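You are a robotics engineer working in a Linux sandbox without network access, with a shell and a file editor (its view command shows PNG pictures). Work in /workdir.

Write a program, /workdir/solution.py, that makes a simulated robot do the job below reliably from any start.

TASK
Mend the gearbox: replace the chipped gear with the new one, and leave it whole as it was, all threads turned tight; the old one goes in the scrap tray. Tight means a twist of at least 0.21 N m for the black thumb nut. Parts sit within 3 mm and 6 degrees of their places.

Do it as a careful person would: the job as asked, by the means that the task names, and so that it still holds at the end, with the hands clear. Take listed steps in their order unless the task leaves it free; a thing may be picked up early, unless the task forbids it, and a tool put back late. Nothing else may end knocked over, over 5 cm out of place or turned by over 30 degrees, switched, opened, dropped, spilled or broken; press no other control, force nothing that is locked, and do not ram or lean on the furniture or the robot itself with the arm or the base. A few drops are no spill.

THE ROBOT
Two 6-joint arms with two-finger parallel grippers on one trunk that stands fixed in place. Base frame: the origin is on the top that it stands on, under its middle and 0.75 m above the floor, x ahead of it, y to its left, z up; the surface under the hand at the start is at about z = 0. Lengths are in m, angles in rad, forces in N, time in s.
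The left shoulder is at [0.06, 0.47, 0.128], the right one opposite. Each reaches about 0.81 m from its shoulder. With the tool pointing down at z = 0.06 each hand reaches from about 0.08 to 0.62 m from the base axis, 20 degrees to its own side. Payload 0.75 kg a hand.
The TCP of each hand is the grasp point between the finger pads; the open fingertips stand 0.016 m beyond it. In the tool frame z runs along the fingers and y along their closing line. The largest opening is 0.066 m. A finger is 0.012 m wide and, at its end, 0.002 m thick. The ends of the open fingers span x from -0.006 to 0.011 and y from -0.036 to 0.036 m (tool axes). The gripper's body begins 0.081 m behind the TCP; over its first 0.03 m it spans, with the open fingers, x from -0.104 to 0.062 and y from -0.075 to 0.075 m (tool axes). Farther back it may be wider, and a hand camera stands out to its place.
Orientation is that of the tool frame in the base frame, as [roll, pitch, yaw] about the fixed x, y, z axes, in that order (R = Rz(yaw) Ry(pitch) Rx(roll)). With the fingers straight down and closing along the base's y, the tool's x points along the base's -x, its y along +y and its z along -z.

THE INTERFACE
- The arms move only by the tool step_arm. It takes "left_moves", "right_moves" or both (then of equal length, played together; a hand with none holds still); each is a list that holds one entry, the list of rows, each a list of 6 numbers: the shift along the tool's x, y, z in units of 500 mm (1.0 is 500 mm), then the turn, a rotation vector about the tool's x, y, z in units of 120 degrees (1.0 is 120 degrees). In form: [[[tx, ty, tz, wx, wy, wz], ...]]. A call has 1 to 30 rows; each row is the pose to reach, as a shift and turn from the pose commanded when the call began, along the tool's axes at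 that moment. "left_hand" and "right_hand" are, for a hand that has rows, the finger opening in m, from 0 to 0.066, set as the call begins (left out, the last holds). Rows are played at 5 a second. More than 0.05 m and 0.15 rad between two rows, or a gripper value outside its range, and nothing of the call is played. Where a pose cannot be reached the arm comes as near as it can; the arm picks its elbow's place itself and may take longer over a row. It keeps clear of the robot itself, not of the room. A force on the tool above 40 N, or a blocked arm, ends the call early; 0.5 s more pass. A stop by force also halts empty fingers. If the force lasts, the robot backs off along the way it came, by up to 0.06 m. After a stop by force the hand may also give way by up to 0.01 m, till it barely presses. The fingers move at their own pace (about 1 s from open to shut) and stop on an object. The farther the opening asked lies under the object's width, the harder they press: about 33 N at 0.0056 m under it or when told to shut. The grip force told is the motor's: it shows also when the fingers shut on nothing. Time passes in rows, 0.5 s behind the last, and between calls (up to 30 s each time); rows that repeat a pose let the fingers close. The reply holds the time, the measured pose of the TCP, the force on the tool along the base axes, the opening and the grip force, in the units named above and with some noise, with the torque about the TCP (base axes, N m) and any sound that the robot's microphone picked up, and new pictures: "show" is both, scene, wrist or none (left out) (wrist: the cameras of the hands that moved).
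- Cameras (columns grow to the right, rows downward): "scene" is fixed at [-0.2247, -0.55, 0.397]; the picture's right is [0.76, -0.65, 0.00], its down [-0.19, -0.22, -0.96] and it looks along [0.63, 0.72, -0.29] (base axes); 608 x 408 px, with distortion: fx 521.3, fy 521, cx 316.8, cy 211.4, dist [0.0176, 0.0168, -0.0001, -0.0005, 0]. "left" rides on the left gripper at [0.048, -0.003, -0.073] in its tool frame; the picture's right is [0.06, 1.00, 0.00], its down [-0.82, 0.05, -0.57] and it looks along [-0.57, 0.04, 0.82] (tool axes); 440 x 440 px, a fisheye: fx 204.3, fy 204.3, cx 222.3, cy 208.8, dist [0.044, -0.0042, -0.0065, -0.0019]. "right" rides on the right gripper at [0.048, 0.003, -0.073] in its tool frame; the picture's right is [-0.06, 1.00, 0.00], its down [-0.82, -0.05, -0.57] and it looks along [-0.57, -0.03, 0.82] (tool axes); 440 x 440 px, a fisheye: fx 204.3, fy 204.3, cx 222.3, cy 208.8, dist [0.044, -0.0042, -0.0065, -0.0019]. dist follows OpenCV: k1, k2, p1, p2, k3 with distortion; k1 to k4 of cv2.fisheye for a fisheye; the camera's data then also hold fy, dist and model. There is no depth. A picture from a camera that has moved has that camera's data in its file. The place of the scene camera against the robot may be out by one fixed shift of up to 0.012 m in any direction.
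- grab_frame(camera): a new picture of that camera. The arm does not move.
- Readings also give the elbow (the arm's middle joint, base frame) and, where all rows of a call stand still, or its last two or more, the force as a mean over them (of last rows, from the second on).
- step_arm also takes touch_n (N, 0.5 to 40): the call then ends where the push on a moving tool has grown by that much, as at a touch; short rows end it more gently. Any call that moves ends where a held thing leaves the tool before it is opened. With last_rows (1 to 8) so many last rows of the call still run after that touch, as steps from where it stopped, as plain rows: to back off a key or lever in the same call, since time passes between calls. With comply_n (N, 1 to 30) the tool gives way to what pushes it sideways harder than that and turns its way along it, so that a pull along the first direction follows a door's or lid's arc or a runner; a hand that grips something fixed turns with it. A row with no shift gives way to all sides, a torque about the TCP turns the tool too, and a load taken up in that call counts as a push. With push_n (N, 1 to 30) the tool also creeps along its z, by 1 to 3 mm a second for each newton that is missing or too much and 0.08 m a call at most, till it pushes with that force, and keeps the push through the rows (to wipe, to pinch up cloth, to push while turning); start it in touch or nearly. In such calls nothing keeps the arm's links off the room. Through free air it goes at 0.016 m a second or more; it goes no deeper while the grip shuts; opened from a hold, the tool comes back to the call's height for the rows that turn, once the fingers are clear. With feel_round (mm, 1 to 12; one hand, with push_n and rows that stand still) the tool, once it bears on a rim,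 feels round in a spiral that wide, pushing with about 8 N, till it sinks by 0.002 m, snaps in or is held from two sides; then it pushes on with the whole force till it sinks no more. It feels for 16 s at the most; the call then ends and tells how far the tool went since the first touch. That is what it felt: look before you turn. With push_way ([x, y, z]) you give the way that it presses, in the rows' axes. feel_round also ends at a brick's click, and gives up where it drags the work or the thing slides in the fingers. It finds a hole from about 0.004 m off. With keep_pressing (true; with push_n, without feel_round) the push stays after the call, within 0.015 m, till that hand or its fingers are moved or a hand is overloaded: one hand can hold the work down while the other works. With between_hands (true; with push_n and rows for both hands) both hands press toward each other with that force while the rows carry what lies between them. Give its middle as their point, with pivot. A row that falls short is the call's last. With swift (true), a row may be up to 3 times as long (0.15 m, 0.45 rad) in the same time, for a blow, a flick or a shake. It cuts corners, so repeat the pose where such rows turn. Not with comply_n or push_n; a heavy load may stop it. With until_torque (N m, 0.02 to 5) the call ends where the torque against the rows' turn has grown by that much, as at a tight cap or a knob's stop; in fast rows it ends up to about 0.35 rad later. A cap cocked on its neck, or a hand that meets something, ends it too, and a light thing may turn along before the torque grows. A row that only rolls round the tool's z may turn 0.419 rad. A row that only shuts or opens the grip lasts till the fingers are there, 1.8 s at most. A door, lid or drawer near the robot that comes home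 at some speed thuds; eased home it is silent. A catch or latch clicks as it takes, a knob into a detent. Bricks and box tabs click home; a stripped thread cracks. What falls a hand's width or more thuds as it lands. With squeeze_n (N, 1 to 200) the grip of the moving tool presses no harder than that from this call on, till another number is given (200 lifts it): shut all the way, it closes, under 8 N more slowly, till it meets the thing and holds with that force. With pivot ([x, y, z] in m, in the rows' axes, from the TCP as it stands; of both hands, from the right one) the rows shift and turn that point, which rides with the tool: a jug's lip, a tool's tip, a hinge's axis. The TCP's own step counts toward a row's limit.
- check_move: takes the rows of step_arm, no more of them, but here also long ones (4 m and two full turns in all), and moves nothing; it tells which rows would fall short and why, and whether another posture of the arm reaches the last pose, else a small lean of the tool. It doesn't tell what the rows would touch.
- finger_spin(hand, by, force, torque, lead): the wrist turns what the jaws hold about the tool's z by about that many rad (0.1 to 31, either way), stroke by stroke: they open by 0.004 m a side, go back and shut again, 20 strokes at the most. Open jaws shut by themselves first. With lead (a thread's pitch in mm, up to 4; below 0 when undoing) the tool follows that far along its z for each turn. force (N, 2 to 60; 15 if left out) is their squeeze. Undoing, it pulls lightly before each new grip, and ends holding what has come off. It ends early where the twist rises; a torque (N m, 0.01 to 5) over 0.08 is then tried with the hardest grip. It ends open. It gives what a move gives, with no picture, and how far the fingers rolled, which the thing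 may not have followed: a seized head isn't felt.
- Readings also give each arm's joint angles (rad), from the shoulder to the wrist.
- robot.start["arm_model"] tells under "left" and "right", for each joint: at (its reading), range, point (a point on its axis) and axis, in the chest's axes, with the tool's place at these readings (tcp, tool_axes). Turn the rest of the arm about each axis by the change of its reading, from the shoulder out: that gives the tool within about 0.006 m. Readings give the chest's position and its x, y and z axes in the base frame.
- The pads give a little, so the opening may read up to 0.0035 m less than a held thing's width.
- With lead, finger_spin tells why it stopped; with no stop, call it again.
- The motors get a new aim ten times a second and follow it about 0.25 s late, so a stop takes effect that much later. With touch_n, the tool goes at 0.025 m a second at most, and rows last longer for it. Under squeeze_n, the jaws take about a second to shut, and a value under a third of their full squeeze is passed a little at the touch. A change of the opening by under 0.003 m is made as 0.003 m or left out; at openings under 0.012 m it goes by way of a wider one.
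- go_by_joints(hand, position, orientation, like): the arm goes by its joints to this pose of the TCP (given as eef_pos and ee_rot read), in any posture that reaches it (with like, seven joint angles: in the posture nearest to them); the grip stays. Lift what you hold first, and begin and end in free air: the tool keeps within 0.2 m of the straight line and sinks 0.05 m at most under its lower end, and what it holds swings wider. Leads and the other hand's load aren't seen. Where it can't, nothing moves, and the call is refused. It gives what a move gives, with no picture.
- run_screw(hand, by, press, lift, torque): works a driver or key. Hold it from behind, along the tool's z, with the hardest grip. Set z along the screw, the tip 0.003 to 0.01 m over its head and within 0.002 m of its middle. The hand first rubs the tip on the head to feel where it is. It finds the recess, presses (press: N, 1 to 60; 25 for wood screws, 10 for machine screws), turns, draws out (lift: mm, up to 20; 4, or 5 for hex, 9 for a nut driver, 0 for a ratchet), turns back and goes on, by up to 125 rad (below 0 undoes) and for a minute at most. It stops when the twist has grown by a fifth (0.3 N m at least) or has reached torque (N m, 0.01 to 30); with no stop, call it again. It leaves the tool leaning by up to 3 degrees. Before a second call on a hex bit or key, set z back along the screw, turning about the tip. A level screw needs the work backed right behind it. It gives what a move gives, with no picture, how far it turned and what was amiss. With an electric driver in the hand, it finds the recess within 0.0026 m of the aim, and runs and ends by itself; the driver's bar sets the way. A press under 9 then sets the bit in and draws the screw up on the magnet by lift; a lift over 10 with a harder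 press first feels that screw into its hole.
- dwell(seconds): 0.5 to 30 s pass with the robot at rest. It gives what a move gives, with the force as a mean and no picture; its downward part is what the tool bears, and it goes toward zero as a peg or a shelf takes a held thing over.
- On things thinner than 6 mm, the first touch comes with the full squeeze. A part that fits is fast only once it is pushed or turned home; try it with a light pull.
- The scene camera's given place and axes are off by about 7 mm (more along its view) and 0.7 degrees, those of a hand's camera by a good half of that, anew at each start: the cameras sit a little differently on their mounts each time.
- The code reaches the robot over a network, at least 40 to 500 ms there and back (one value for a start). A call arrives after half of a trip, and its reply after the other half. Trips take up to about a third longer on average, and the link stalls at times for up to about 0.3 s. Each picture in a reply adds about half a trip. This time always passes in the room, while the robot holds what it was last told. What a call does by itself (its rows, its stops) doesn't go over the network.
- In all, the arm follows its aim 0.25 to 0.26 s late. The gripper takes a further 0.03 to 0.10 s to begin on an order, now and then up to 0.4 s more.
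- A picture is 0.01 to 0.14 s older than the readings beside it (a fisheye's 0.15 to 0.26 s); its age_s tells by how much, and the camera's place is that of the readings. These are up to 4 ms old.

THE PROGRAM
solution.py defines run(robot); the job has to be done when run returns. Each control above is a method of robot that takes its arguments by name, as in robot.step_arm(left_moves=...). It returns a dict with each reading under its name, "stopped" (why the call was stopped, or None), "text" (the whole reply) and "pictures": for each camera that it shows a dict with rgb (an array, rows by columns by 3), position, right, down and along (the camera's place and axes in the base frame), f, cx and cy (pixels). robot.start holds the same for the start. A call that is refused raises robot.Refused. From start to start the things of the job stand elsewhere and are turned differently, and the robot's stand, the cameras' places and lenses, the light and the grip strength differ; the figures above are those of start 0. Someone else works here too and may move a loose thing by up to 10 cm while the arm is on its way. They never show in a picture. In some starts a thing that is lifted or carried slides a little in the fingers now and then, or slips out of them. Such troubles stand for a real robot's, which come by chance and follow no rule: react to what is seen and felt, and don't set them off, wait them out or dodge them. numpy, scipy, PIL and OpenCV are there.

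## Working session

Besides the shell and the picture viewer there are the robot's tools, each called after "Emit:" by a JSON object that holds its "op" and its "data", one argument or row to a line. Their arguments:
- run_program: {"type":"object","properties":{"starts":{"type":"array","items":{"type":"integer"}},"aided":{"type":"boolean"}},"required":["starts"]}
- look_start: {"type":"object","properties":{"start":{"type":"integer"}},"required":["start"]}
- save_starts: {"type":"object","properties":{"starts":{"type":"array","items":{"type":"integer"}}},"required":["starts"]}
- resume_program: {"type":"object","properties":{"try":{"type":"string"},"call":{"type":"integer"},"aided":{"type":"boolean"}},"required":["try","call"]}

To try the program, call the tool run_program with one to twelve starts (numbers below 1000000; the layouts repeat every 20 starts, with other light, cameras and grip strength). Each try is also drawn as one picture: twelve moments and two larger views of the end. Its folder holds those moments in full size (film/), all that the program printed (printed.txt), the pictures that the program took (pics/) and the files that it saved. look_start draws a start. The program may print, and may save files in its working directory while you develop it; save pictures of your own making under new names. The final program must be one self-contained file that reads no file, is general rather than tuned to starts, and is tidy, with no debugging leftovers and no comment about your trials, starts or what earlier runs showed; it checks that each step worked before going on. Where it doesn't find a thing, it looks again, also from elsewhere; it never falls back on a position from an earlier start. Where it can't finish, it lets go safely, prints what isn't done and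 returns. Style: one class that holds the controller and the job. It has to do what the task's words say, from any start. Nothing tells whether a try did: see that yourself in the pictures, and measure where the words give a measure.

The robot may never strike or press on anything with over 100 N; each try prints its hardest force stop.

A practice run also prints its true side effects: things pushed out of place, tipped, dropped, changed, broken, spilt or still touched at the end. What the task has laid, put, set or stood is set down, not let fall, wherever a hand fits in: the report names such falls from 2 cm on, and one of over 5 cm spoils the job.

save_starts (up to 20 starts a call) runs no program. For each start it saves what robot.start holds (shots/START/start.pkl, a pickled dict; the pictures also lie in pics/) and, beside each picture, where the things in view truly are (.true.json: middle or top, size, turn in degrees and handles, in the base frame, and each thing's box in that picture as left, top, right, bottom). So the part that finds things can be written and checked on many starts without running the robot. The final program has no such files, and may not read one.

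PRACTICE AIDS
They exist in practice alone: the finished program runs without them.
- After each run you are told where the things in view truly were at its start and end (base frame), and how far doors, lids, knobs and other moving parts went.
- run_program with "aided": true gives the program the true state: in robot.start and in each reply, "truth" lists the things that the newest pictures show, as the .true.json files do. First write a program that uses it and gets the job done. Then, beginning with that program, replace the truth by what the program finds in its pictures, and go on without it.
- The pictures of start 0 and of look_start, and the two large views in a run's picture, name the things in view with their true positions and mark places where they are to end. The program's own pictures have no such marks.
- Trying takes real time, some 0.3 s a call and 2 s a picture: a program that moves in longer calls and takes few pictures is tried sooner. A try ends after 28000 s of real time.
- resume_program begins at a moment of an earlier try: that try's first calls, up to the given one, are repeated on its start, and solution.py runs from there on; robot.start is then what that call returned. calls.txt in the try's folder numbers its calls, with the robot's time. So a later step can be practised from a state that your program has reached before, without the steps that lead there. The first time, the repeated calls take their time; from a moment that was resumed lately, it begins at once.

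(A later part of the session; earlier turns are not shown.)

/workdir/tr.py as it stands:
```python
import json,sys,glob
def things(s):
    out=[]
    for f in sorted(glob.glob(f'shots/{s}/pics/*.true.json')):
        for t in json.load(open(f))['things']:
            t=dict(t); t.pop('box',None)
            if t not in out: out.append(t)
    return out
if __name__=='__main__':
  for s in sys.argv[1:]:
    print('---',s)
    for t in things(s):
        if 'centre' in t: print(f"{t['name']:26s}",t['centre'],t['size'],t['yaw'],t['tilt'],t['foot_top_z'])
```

View /workdir/v/a.png

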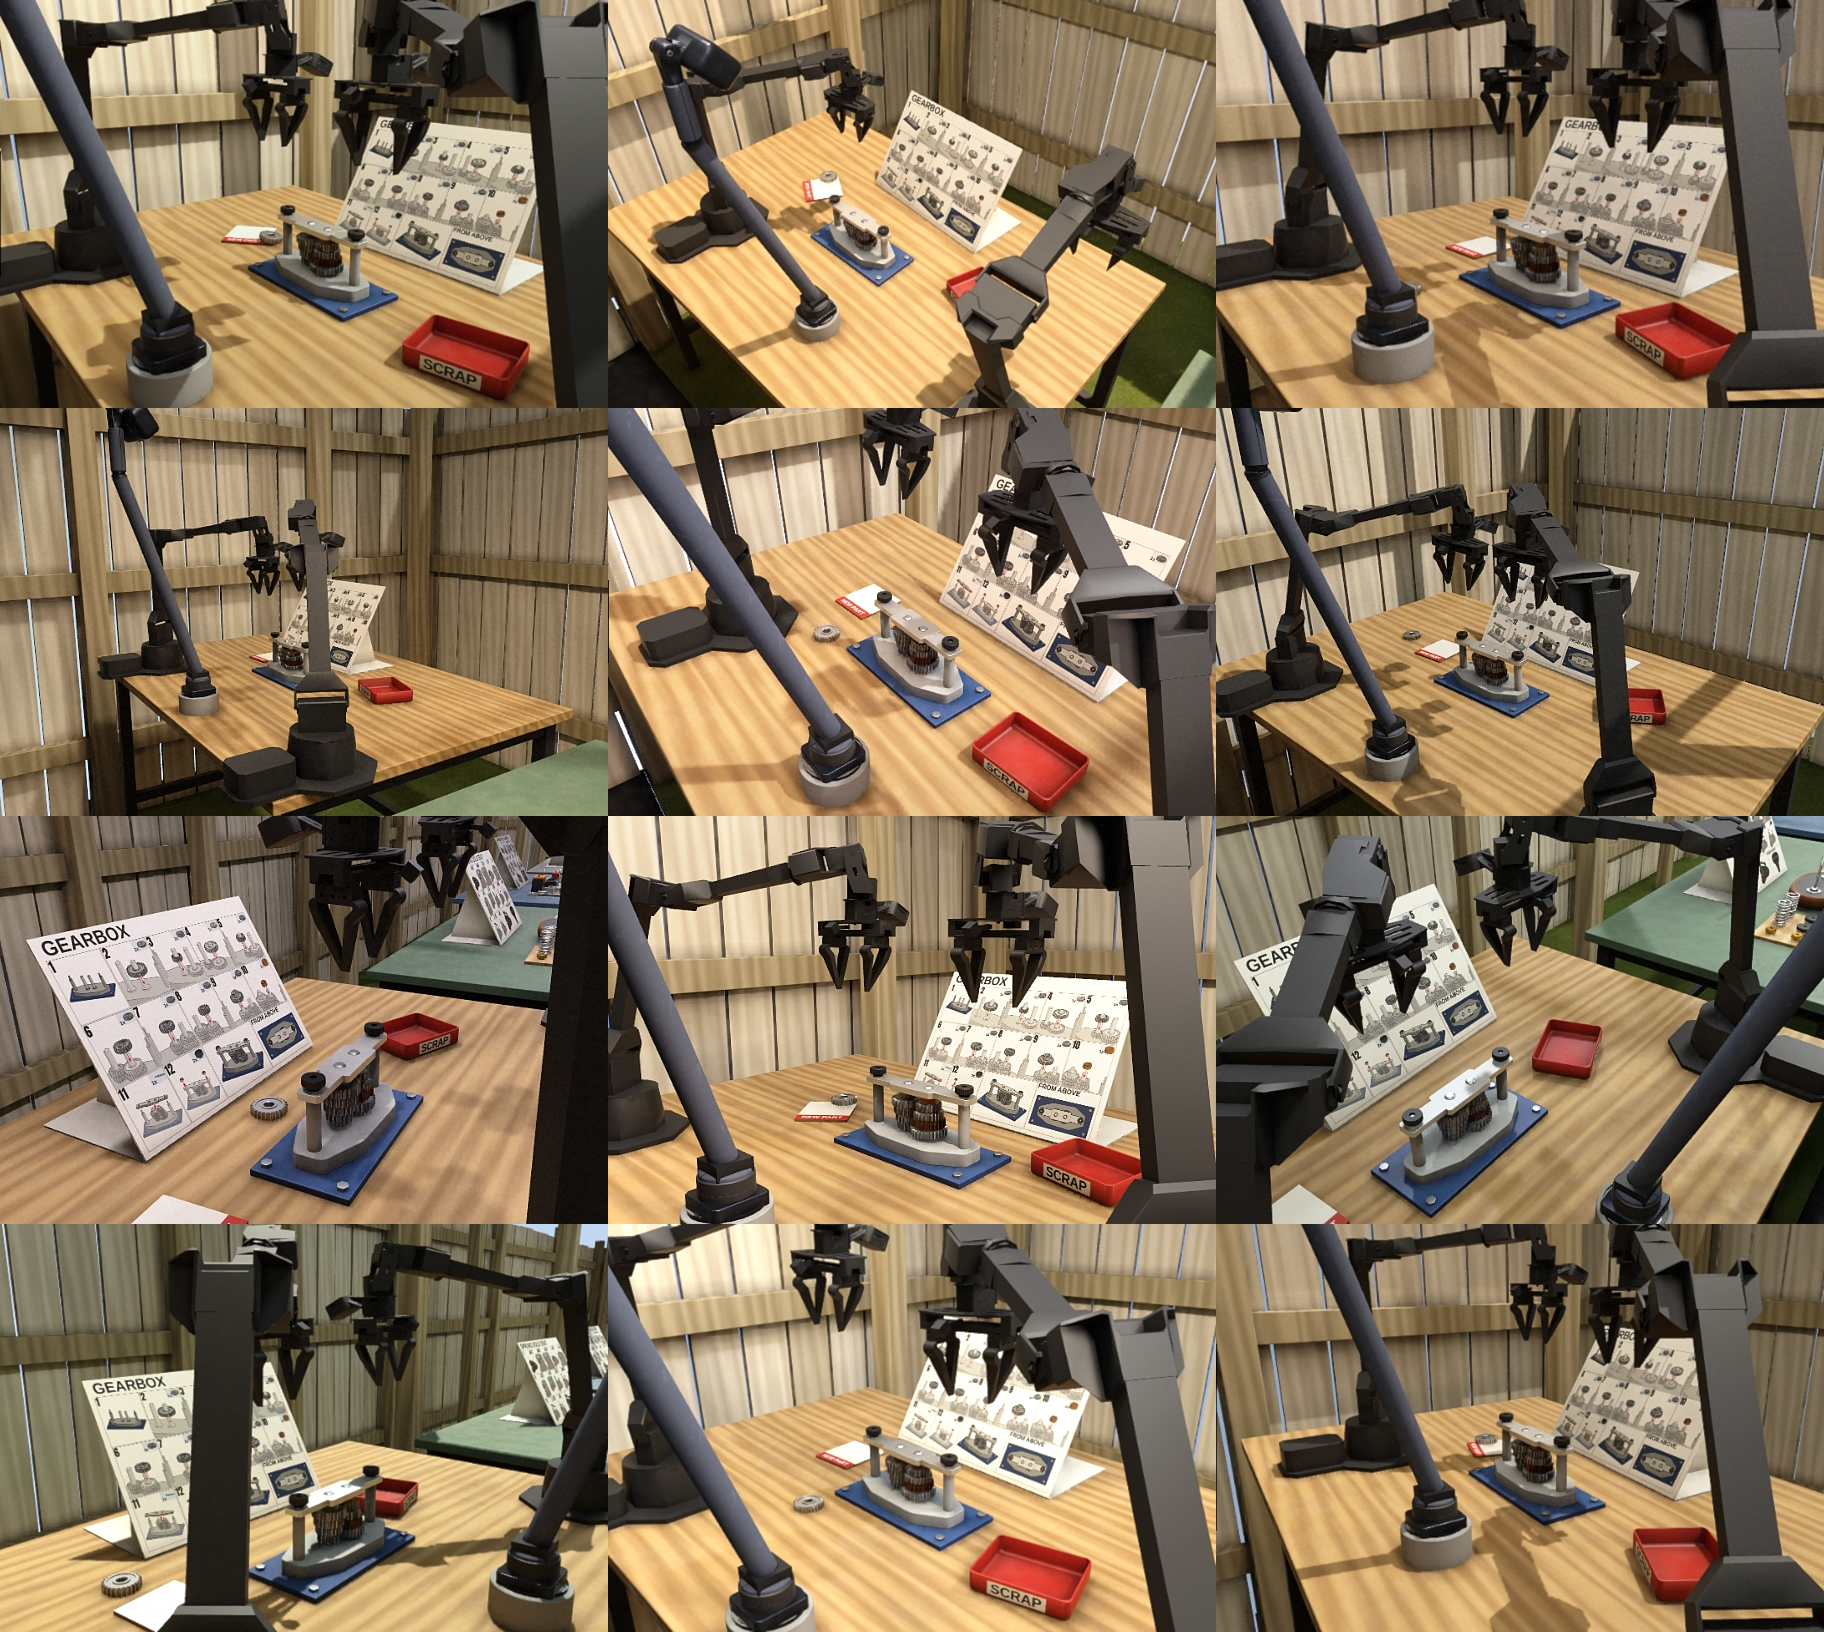

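View /workdir/v/b.png

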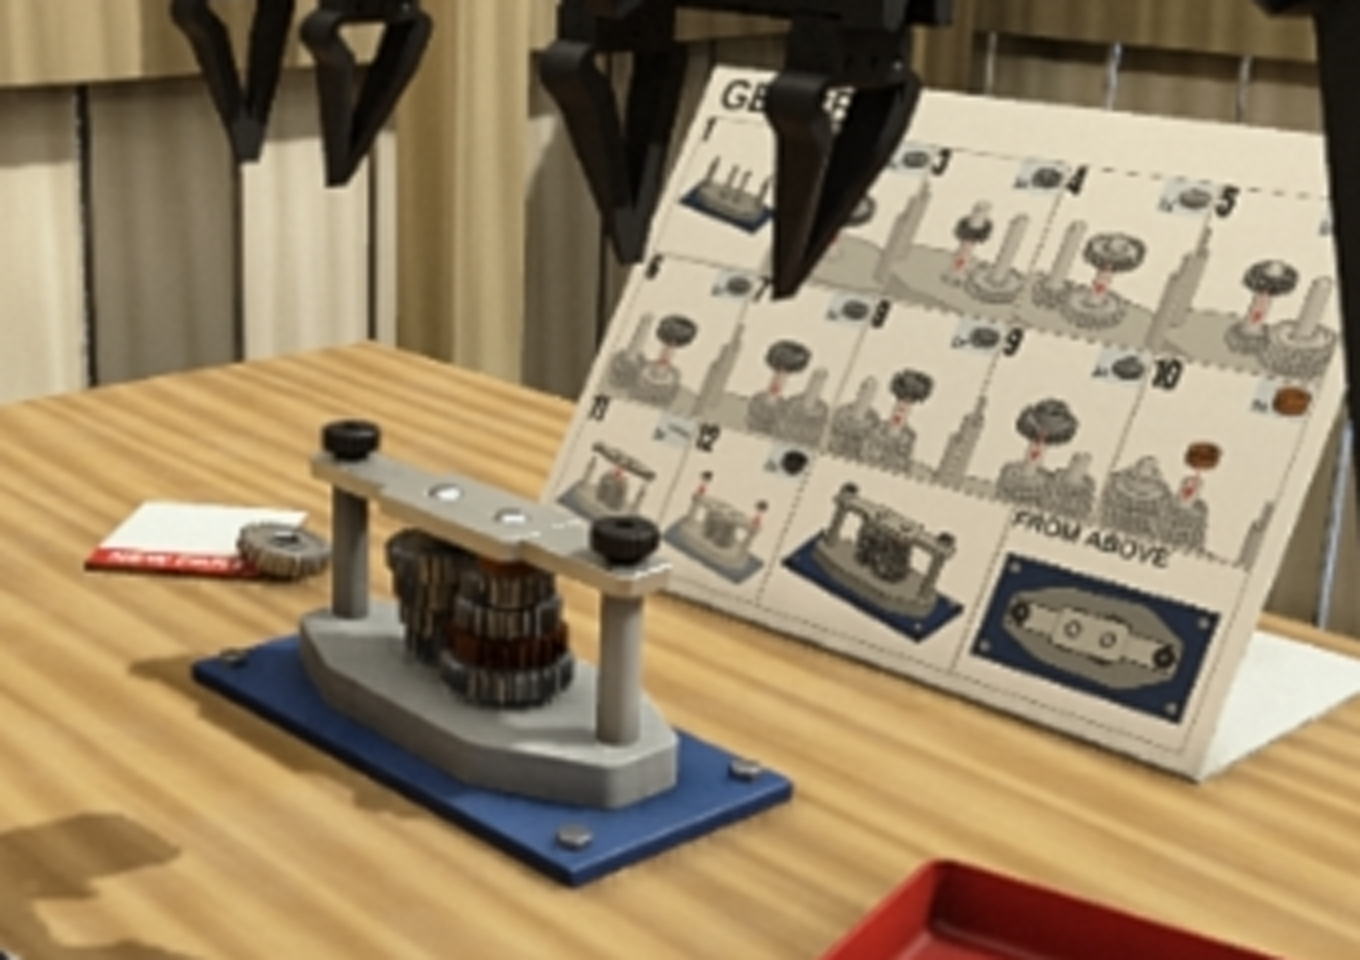

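```bash
cd /workdir; python3 -c "
from tr import *
import pickle
for s in range(20):
    T=things(s); d={}
    for t in T:
        if 'centre' in t: d[t['name']]=t
    st=pickle.load(open(f'shots/{s}/start.pkl','rb'))
    print(s,*[(n[:5],d[n]['centre'],d[n]['yaw'],d[n]['tilt']) if n in d else None for n in ['end plate','chipped gear','new gear','packing card','scrap tray','leaflet']])
    print('      ',d['new gear']['size'] if 'new gear' in d else None, st['left_eef_pos'],st['right_eef_pos'],st['arm_model']['left']['point'][0],st['arm_model']['right']['point'][0],st['chest position'],st['pictures']['left']['f'],st['pictures']['left']['rgb'].shape, set(d)-{'end plate','chipped gear','new gear','packing card','scrap tray','leaflet','black thumb nut','hub gear','bronze collar','nineteen-tooth gear','twenty-two-tooth gear','twenty-eight-tooth gear','sixteen-tooth gear'})
"
python3 -c "
import cv2,numpy as np
ims=[cv2.imread(f'shots/{s}/pics/000_left.png') for s in range(20)]
cv2.imwrite('v/a.png',np.vstack([np.hstack(ims[i:i+4]) for i in range(0,12,4)]))
"
```

```text
0 ('end p', [0.34, 0.12, 0.106], -90.0, 0) ('chipp', [0.34, 0.098, 0.056], 97.0, 0) ('new g', [0.405, 0.36, 0.011], 18.0, 12) ('packi', [0.389, 0.421, 0.003], -50.0, 0) ('scrap', [0.326, -0.2, 0.016], -76.0, 0) None
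       [0.053, 0.054, 0.013] [0.297, 0.1939, 0.2686] [0.2802, -0.0744, 0.2676] [0.06, 0.47, -0.048] [0.06, -0.47, -0.048] [0.0, -0.0, 0.1279] 204.3 (440, 440, 3) set()
1 ('end p', [0.24, 0.12, 0.106], -90.0, 0) ('chipp', [0.24, 0.098, 0.056], 97.0, 0) ('new g', [0.382, 0.426, 0.013], 116.0, 0) ('packi', [0.336, 0.401, 0.003], -122.0, 0) ('scrap', [0.313, -0.222, 0.016], -108.0, 0) ('leafl', [0.544, 0.088, 0.133], -95.0, 0)
       [0.053, 0.054, 0.013] [0.3404, 0.2444, 0.2688] [0.3004, -0.4698, 0.3264] [0.06, 0.47, -0.048] [0.06, -0.47, -0.048] [-0.0002, -0.0001, 0.128] 204.3 (440, 440, 3) set()
2 ('end p', [0.29, 0.07, 0.106], -90.0, 0) ('chipp', [0.29, 0.048, 0.056], 97.0, 0) ('new g', [0.12, 0.203, 0.007], -127.0, 0) None ('scrap', [0.306, -0.206, 0.016], -103.0, 0) ('leafl', [0.539, 0.107, 0.133], -88.0, 0)
       [0.053, 0.054, 0.013] [0.3181, 0.157, 0.2692] [0.3418, -0.0923, 0.2674] [0.06, 0.47, -0.048] [0.06, -0.47, -0.048] [0.0, 0.0, 0.128] 204.3 (440, 440, 3) set()
3 ('end p', [0.34, 0.12, 0.106], -90.0, 0) ('chipp', [0.34, 0.098, 0.056], 97.0, 0) ('new g', [0.437, 0.167, 0.007], -176.0, 0) ('packi', [0.41, 0.38, 0.003], -87.0, 0) ('scrap', [0.458, -0.18, 0.016], -109.0, 0) ('leafl', [0.588, 0.253, 0.133], -89.0, 0)
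       [0.053, 0.054, 0.013] [0.2956, 0.1962, 0.2689] [0.2757, -0.0896, 0.3069] [0.06, 0.47, -0.048] [0.06, -0.47, -0.048] [-0.0, 0.0001, 0.128] 204.3 (440, 440, 3) set()
4 ('end p', [0.24, 0.12, 0.106], -90.0, 0) ('chipp', [0.24, 0.098, 0.056], 97.0, 0) ('new g', [0.171, 0.322, 0.007], -84.0, 0) ('packi', [0.31, 0.38, 0.003], -87.0, 0) ('scrap', [0.237, -0.159, 0.016], -86.0, 0) ('leafl', [0.53, 0.069, 0.133], -90.0, 0)
       [0.053, 0.054, 0.013] [0.2763, 0.2216, 0.3243] [0.2853, -0.0514, 0.2677] [0.06, 0.47, -0.048] [0.06, -0.47, -0.048] [-0.0, 0.0001, 0.128] 204.3 (440, 440, 3) set()
5 ('end p', [0.34, 0.07, 0.106], -90.0, 0) ('chipp', [0.34, 0.048, 0.056], 97.0, 0) ('new g', [0.422, 0.474, 0.007], -126.0, 0) ('packi', [0.41, 0.33, 0.003], -87.0, 0) ('scrap', [0.472, -0.25, 0.016], -56.0, 0) ('leafl', [0.615, 0.074, 0.133], -92.0, 0)
       [0.053, 0.054, 0.013] [0.3244, 0.1431, 0.2685] [0.2693, -0.1086, 0.299] [0.06, 0.47, -0.048] [0.06, -0.47, -0.048] [0.0001, -0.0002, 0.128] 204.3 (440, 440, 3) set()
6 ('end p', [0.34, 0.12, 0.106], -90.0, 0) ('chipp', [0.34, 0.098, 0.056], 97.0, 0) ('new g', [0.465, 0.114, 0.007], -118.0, 0) ('packi', [0.41, 0.38, 0.003], -87.0, 0) ('scrap', [0.362, -0.224, 0.016], -115.0, 0) ('leafl', [0.622, 0.079, 0.133], -92.0, 0)
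       [0.053, 0.054, 0.013] [0.3027, 0.1841, 0.2695] [0.2782, -0.0807, 0.3014] [0.06, 0.47, -0.048] [0.06, -0.47, -0.048] [-0.0001, -0.0002, 0.128] 204.3 (440, 440, 3) set()
7 ('end p', [0.34, 0.02, 0.106], -90.0, 0) ('chipp', [0.34, -0.002, 0.056], 97.0, 0) ('new g', [0.425, 0.304, 0.013], -46.0, 0) ('packi', [0.371, 0.291, 0.003], -52.0, 0) ('scrap', [0.426, -0.235, 0.016], -102.0, 0) None
       [0.053, 0.054, 0.013] [0.3239, 0.1442, 0.2686] [0.3273, -0.1351, 0.2686] [0.06, 0.47, -0.048] [0.06, -0.47, -0.048] [0.0001, 0.0001, 0.1281] 204.3 (440, 440, 3) set()
8 ('end p', [0.29, 0.02, 0.106], -90.0, 0) ('chipp', [0.29, -0.002, 0.056], 97.0, 0) ('new g', [0.532, 0.22, 0.007], 66.0, 0) ('packi', [0.36, 0.28, 0.003], -87.0, 0) ('scrap', [0.295, -0.272, 0.016], -68.0, 0) ('leafl', [0.576, -0.07, 0.133], -88.0, 0)
       [0.053, 0.054, 0.013] [0.3399, 0.101, 0.268] [0.3177, -0.1571, 0.2688] [0.06, 0.47, -0.048] [0.06, -0.47, -0.048] [0.0001, -0.0001, 0.128] 204.3 (440, 440, 3) set()
9 ('end p', [0.29, 0.02, 0.106], -90.0, 0) ('chipp', [0.29, -0.002, 0.056], 97.0, 0) ('new g', [0.464, 0.286, 0.007], -129.0, 0) ('packi', [0.36, 0.28, 0.003], -87.0, 0) ('scrap', [0.366, -0.236, 0.016], -77.0, 0) None
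       [0.053, 0.054, 0.013] [0.3379, 0.1074, 0.2679] [0.3182, -0.1562, 0.269] [0.06, 0.47, -0.048] [0.06, -0.47, -0.048] [0.0001, -0.0001, 0.128] 204.3 (440, 440, 3) set()
10 ('end p', [0.34, 0.12, 0.106], -90.0, 0) ('chipp', [0.34, 0.098, 0.056], 97.0, 0) ('new g', [0.217, 0.25, 0.007], -18.0, 0) ('packi', [0.41, 0.38, 0.003], -87.0, 0) ('scrap', [0.305, -0.158, 0.016], -75.0, 0) None
       [0.053, 0.054, 0.013] [0.2711, 0.2287, 0.3279] [0.2849, -0.0547, 0.2677] [0.06, 0.47, -0.048] [0.06, -0.47, -0.048] [-0.0002, -0.0, 0.1281] 204.3 (440, 440, 3) set()
11 ('end p', [0.24, 0.12, 0.106], -90.0, 0) ('chipp', [0.24, 0.098, 0.056], 97.0, 0) ('new g', [0.299, 0.41, 0.013], -151.0, 0) ('packi', [0.297, 0.368, 0.003], -107.0, 0) None ('leafl', [0.528, 0.145, 0.133], -93.0, 0)
       [0.053, 0.054, 0.013] [0.3362, 0.2498, 0.27] [0.287, -0.0421, 0.2671] [0.06, 0.47, -0.048] [0.06, -0.47, -0.048] [-0.0, 0.0, 0.128] 204.3 (440, 440, 3) set()
12 ('end p', [0.24, 0.02, 0.106], -90.0, 0) ('chipp', [0.24, -0.002, 0.056], 97.0, 0) ('new g', [0.451, 0.339, 0.007], -136.0, 0) ('packi', [0.31, 0.28, 0.003], -87.0, 0) ('scrap', [0.201, -0.328, 0.016], -122.0, 0) ('leafl', [0.521, -0.039, 0.133], -100.0, 0)
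       [0.053, 0.054, 0.013] [0.2844, 0.0603, 0.2679] [0.3311, -0.256, 0.2896] [0.06, 0.47, -0.048] [0.06, -0.47, -0.048] [0.0, -0.0001, 0.128] 204.3 (440, 440, 3) set()
13 ('end p', [0.34, 0.12, 0.106], -90.0, 0) ('chipp', [0.34, 0.098, 0.056], 97.0, 0) ('new g', [0.515, 0.441, 0.007], 103.0, 0) ('packi', [0.41, 0.38, 0.003], -87.0, 0) ('scrap', [0.424, -0.169, 0.016], -106.0, 0) None
       [0.053, 0.054, 0.013] [0.2886, 0.2066, 0.2927] [0.2836, -0.0609, 0.2676] [0.06, 0.47, -0.048] [0.06, -0.47, -0.048] [-0.0001, 0.0001, 0.1282] 204.3 (440, 440, 3) set()
14 ('end p', [0.34, 0.07, 0.106], -90.0, 0) ('chipp', [0.34, 0.048, 0.056], 97.0, 0) ('new g', [0.233, 0.379, 0.013], -129.0, 0) None ('scrap', [0.313, -0.198, 0.016], -117.0, 0) ('leafl', [0.597, 0.153, 0.133], -93.0, 0)
       [0.053, 0.054, 0.013] [0.3109, 0.1702, 0.2697] [0.2818, -0.0687, 0.2679] [0.06, 0.47, -0.048] [0.06, -0.47, -0.048] [-0.0, -0.0001, 0.128] 204.3 (440, 440, 3) set()
15 ('end p', [0.34, 0.07, 0.106], -90.0, 0) ('chipp', [0.34, 0.048, 0.056], 97.0, 0) ('new g', [0.445, 0.213, 0.007], 5.0, 0) ('packi', [0.41, 0.33, 0.003], -87.0, 0) ('scrap', [0.537, -0.209, 0.016], -88.0, 0) ('leafl', [0.642, 0.139, 0.133], -94.0, 0)
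       [0.053, 0.054, 0.013] [0.3154, 0.162, 0.2689] [0.3276, -0.1357, 0.2683] [0.06, 0.47, -0.048] [0.06, -0.47, -0.048] [0.0, -0.0001, 0.1279] 204.3 (440, 440, 3) set()
16 ('end p', [0.34, 0.12, 0.106], -90.0, 0) ('chipp', [0.34, 0.098, 0.056], 97.0, 0) ('new g', [0.363, 0.377, 0.013], 128.0, 0) ('packi', [0.342, 0.41, 0.003], -59.0, 0) ('scrap', [0.4, -0.125, 0.016], -123.0, 0) None
       [0.053, 0.054, 0.013] [0.3018, 0.1862, 0.269] [0.2878, -0.0402, 0.2676] [0.06, 0.47, -0.048] [0.06, -0.47, -0.048] [0.0002, 0.0001, 0.1282] 204.3 (440, 440, 3) set()
17 ('end p', [0.34, 0.07, 0.106], -90.0, 0) ('chipp', [0.34, 0.048, 0.056], 97.0, 0) ('new g', [0.447, 0.082, 0.007], -21.0, 0) ('packi', [0.41, 0.33, 0.003], -87.0, 0) ('scrap', [0.329, -0.187, 0.016], -107.0, 0) ('leafl', [0.611, -0.034, 0.133], -95.0, 0)
       [0.053, 0.054, 0.013] [0.2984, 0.1909, 0.2691] [0.2719, -0.1017, 0.2911] [0.06, 0.47, -0.048] [0.06, -0.47, -0.048] [-0.0001, 0.0001, 0.1279] 204.3 (440, 440, 3) set()
18 ('end p', [0.34, 0.12, 0.106], -90.0, 0) ('chipp', [0.34, 0.098, 0.056], 97.0, 0) ('new g', [0.442, 0.258, 0.007], -33.0, 0) ('packi', [0.41, 0.38, 0.003], -87.0, 0) ('scrap', [0.464, -0.149, 0.016], -78.0, 0) ('leafl', [0.61, 0.192, 0.133], -87.0, 0)
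       [0.053, 0.054, 0.013] [0.3396, 0.2448, 0.2689] [0.2856, -0.0539, 0.2674] [0.06, 0.47, -0.048] [0.06, -0.47, -0.048] [0.0001, -0.0003, 0.128] 204.3 (440, 440, 3) set()
19 ('end p', [0.34, 0.12, 0.106], -90.0, 0) ('chipp', [0.34, 0.098, 0.056], 97.0, 0) ('new g', [0.239, 0.303, 0.007], 85.0, 0) ('packi', [0.41, 0.38, 0.003], -87.0, 0) ('scrap', [0.297, -0.216, 0.016], -74.0, 0) None
       [0.053, 0.054, 0.013] [0.2834, 0.2131, 0.3041] [0.2834, -0.0631, 0.2677] [0.06, 0.47, -0.048] [0.06, -0.47, -0.048] [0.0003, -0.0002, 0.1281] 204.3 (440, 440, 3) set()
```

View /workdir/v/a.png

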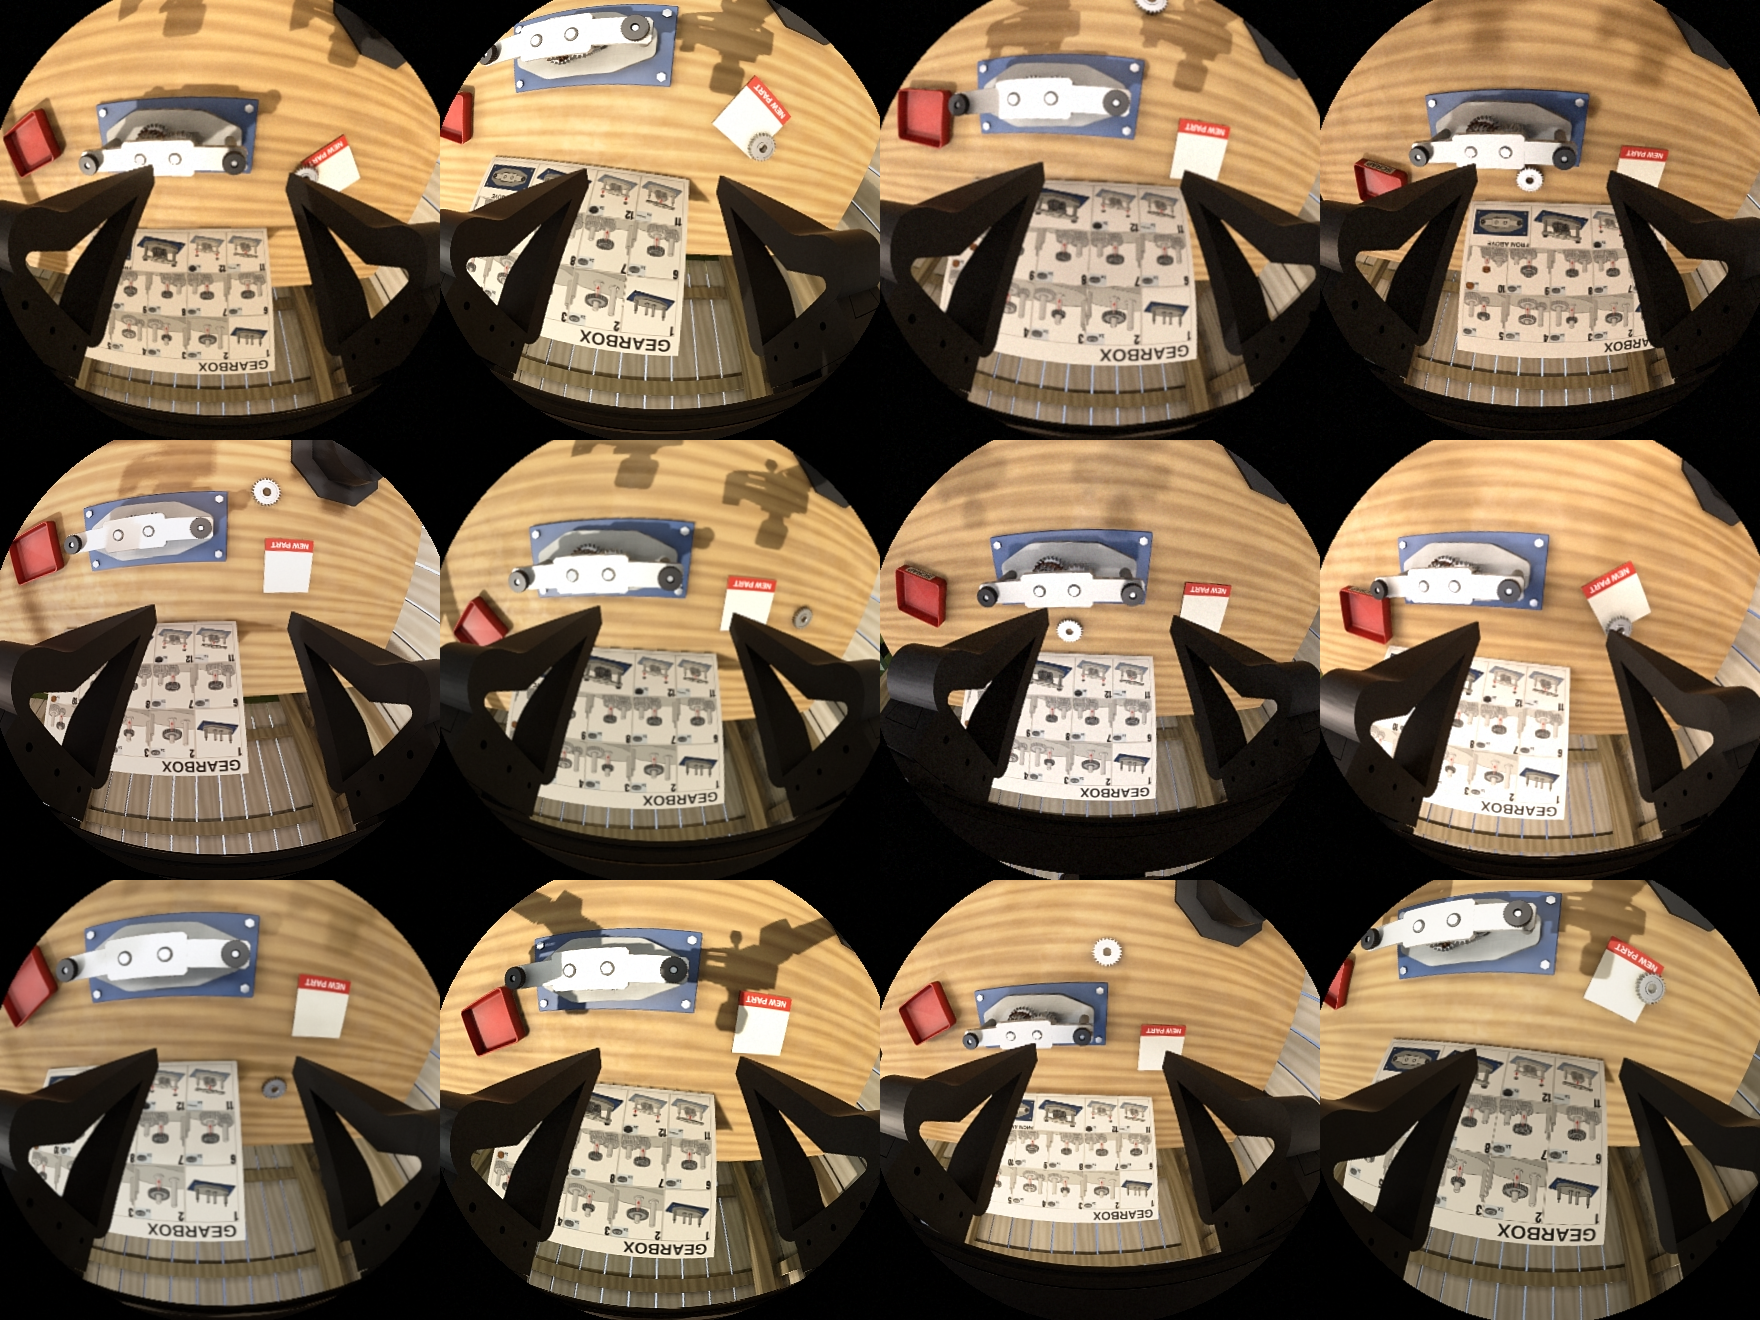

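```bash
cd /workdir
cat > solution.py <<'E'
import numpy as np, pickle, time, os
from scipy.spatial.transform import Rotation as Ro
def down(yaw): return Ro.from_euler('z',yaw).as_matrix()@np.diag([-1.,1,-1])
class C:
    def __init__(s,r): s.r=r; s.o=r.start; s.log=[('start',{},r.start)]
    def call(s,n,**k):
        t=time.time(); o=getattr(s.r,n)(**k); s.log.append((n,k,o))
        if 'left_eef_pos' in o: s.o=o
        print(n,round(time.time()-t,2),o.get('clock'),o.get('stopped'))
        return o
    def pose(s,h): return np.array(s.o[h+'_eef_pos']),Ro.from_euler('xyz',s.o[h+'_ee_rot']).as_matrix()
    def go(s,h,p,R,**k):
        p0,R0=s.pose(h); d=R0.T@(np.array(p)-p0); w=Ro.from_matrix(R0.T@R).as_rotvec()
        n=int(max(np.linalg.norm(d)/0.03,np.linalg.norm(w)/0.13))+1
        rows=[list(np.r_[d*i/n/0.5,w*i/n/np.radians(120)]) for i in range(1,n+1)]
        rows+=[rows[-1]]*2
        o=s.call('step_arm',**{h+'_moves':[rows]},**k)
        p1,R1=s.pose(h); print('  err',np.round((p1-p)*1e3,1),np.round(np.degrees(Ro.from_matrix(R1@R.T).as_rotvec()),2),o[h+'_wrist_force'],o[h+'_ft_torque'])
        return o
def run(robot):
    c=C(robot); print(os.getcwd(),os.listdir('.'),dir(robot))
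    g=[t for t in robot.start['truth'] if t['name']=='end plate'][0]['centre']; g=np.array([g[0],g[1],0])
    try:
        o=c.go('right',[0.28,-0.35,0.28],down(0)); print(o['text']); print(o.keys())
        for p,y in [((0,0,0.22),0),((0,0,0.16),0),((-0.07,0,0.15),0),((-0.05,0,0.16),0.8),((0,0,0.16),1.57),((0,-0.05,0.16),1.57),((0,0.092,0.16),1.57),((0,0.092,0.16),0),((0,0,0.16),-0.8),((0,0,0.16),-1.57),((0,0.05,0.16),-1.57),((0,-0.092,0.16),-1.57),((0,0,0.25),-1.57)]:
            o=c.go('left',g+p,down(y),show='wrist')
        print(o['text'])
        n=[t for t in robot.start['truth'] if t['name']=='new gear'][0]['centre']
        c.go('left',np.array(n)+[0,0,0.2],down(-1.57),show='wrist')
        c.go('left',np.array(n)+[0,0,0.05],down(-1.57),show='wrist')
        for w in (0.05,0.03,0.015,0.0):
            c.call('step_arm',left_moves=[[[0]*6]*4],left_hand=w,show='wrist')
        o=c.call('grab_frame',camera='left'); print(o.keys(),o['text'])
        for ax in range(3):
            for d in [1]*6+[-1]*10+[1]*4:
                r=[0]*6; r[ax]=d*0.001/0.5*(-1 if ax==2 else 1)
                p0,R0=c.pose('left'); o=c.call('step_arm',left_moves=[[r]]); p1,R1=c.pose('left')
                print('   ',ax,d,np.round(R0.T@(p1-p0)*1e3,1),o['left_wrist_force'],o['left_joint angles'])
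    finally:
        pickle.dump(c.log,open('log.pkl','wb'))
E
```

```text
(no output)
```

Emit:
{"op": "run_program", "data": {
  "starts": [19],
  "aided": true
}}

```text
start 19: the program ran to its end; ended at 94 s after 81 calls; force stops 0; side effects: none; picture: runs/002_start19/film.png
truly, at the start (base frame, m): twenty-eight-tooth gear middle [0.34, 0.098, 0.043], turned 96.0 degrees; sixteen-tooth gear middle [0.34, 0.142, 0.043], turned -90.0 degrees; new gear middle [0.239, 0.303, 0.007], turned 85.0 degrees; nineteen-tooth gear middle [0.34, 0.142, 0.056], turned -90.0 degrees; twenty-two-tooth gear middle [0.34, 0.098, 0.069], turned 98.0 degrees; twenty-two-tooth gear middle [0.34, 0.142, 0.069], turned -90.0 degrees; nineteen-tooth gear middle [0.34, 0.098, 0.082], turned 99.0 degrees; hub gear middle [0.34, 0.142, 0.088], turned -90.0 degrees; bronze collar middle [0.34, 0.098, 0.095], turned -90.0 degrees; end plate middle [0.34, 0.12, 0.106], turned -90.0 degrees; black thumb nut middle [0.34, 0.212, 0.118], turned -90.0 degrees; black thumb nut middle [0.34, 0.028, 0.118], turned -90.0 degrees; chipped gear middle [0.34, 0.098, 0.056], turned 97.0 degrees; scrap tray top [0.297, -0.216, 0.004], turned -74.0 degrees; scrap tray middle [0.297, -0.216, 0.016], turned -74.0 degrees; packing card middle [0.41, 0.38, 0.003], turned -87.0 degrees
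truly, at the end (base frame, m): twenty-eight-tooth gear middle [0.34, 0.098, 0.043], turned 96.0 degrees; sixteen-tooth gear middle [0.34, 0.142, 0.043], turned -90.0 degrees; new gear middle [0.239, 0.303, 0.007], turned 85.0 degrees; nineteen-tooth gear middle [0.34, 0.142, 0.056], turned -90.0 degrees; twenty-two-tooth gear middle [0.34, 0.098, 0.069], turned 98.0 degrees; twenty-two-tooth gear middle [0.34, 0.142, 0.069], turned -90.0 degrees; nineteen-tooth gear middle [0.34, 0.098, 0.082], turned 99.0 degrees; hub gear middle [0.34, 0.142, 0.088], turned -90.0 degrees; bronze collar middle [0.34, 0.098, 0.095], turned -90.0 degrees; end plate middle [0.34, 0.12, 0.106], turned -90.0 degrees; black thumb nut middle [0.34, 0.212, 0.118], turned -90.0 degrees; black thumb nut middle [0.34, 0.028, 0.118], turned -90.0 degrees; chipped gear middle [0.34, 0.098, 0.056], turned 97.0 degrees; scrap tray top [0.297, -0.216, 0.004], turned -74.0 degrees; packing card middle [0.41, 0.38, 0.003], turned -87.0 degrees; scrap tray middle [0.297, -0.216, 0.016], turned -74.0 degrees
0.1, -3.7] [0.757, -0.194, 0.0, 2.393, 0.002, 0.939, -0.82]
step_arm 0.44 76.6 None
    1 1 [0.4 0.4 0.1] [-1.3, 0.0, 0.0] [0.756, -0.194, 0.0, 2.393, 0.002, 0.939, -0.82]
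step_arm 0.46 77.5 None
    2 1 [ 0.4  0.5 -0.1] [-1.5, 1.3, -2.4] [0.752, -0.194, 0.0, 2.393, 0.002, 0.939, -0.824]
step_arm 0.48 78.4 None
    2 1 [ 0.5 -0.4 -0.4] [0.4, -0.1, -3.8] [0.752, -0.194, 0.0, 2.393, 0.002, 0.942, -0.824]
step_arm 0.66 79.2 None
    2 1 [ 0.5 -0.5 -0.1] [-0.5, 0.8, -5.5] [0.752, -0.194, 0.0, 2.391, 0.002, 0.946, -0.824]
step_arm 0.45 80.1 None
    2 1 [-0.1  0.1 -0.2] [1.0, 0.6, -5.4] [0.752, -0.194, 0.0, 2.391, 0.002, 0.946, -0.824]
step_arm 0.45 80.9 None
    2 1 [ 0.1 -0.5  0.1] [-1.1, 0.4, -6.7] [0.752, -0.194, 0.0, 2.391, 0.002, 0.951, -0.824]
step_arm 0.47 81.7 None
    2 1 [ 0.2  0.1 -0.6] [-1.0, 0.4, -8.2] [0.752, -0.194, 0.0, 2.388, 0.002, 0.956, -0.824]
step_arm 0.46 82.6 None
    2 -1 [-0.2  0.3 -0.3] [-1.2, -0.3, -6.2] [0.752, -0.194, 0.0, 2.388, 0.002, 0.956, -0.824]
step_arm 0.48 83.4 None
    2 -1 [-0.1  0.2 -0.2] [0.4, -2.1, -3.6] [0.752, -0.195, 0.0, 2.386, 0.002, 0.956, -0.824]
step_arm 0.63 84.3 None
    2 -1 [-0.6  0.4 -0.4] [1.8, -2.3, -0.7] [0.752, -0.195, 0.0, 2.386, 0.002, 0.953, -0.824]
step_arm 0.47 85.1 None
    2 -1 [ 0.4  0.5 -0.1] [0.7, -2.0, -1.2] [0.75, -0.195, 0.0, 2.386, 0.002, 0.953, -0.827]
step_arm 0.49 86.0 None
    2 -1 [-1.   1.2  0.2] [1.9, -1.2, 0.8] [0.749, -0.195, 0.0, 2.386, 0.002, 0.946, -0.827]
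step_arm 0.48 86.8 None
    2 -1 [0. 0. 0.] [0.3, -0.9, 0.9] [0.749, -0.195, 0.0, 2.386, 0.002, 0.944, -0.827]
step_arm 0.49 87.7 None
    2 -1 [-0.3  0.8  0.1] [1.1, -2.0, 3.2] [0.749, -0.195, 0.0, 2.386, 0.002, 0.941, -0.827]
step_arm 0.51 88.6 None
    2 -1 [0. 0. 0.] [-2.1, 0.3, 2.2] [0.749, -0.195, 0.0, 2.388, 0.002, 0.941, -0.827]
step_arm 0.64 89.4 None
    2 -1 [-1.2  1.2  0.1] [-0.7, -0.2, 3.9] [0.749, -0.195, 0.0, 2.388, 0.002, 0.932, -0.827]
step_arm 0.48 90.3 None
    2 -1 [-0.5  0.5  0.7] [0.5, -1.2, 4.8] [0.749, -0.192, 0.0, 2.388, 0.002, 0.925, -0.827]
step_arm 0.46 91.1 None
    2 1 [ 0.1 -0.2  0.3] [0.8, -1.0, 3.8] [0.749, -0.192, 0.0, 2.389, 0.002, 0.925, -0.827]
step_arm 0.71 91.9 None
    2 1 [-0.4 -0.4  0.2] [1.1, 0.7, 2.5] [0.75, -0.192, 0.0, 2.389, 0.002, 0.925, -0.827]
step_arm 0.48 92.8 None
    2 1 [ 0.6 -1.2  0.1] [0.3, -0.4, -0.8] [0.752, -0.192, 0.0, 2.389, 0.002, 0.929, -0.824]
step_arm 0.49 93.6 None
    2 1 [ 0.7 -0.7 -0. ] [0.6, -0.5, -1.8] [0.752, -0.192, 0.0, 2.389, 0.002, 0.935, -0.824]
```

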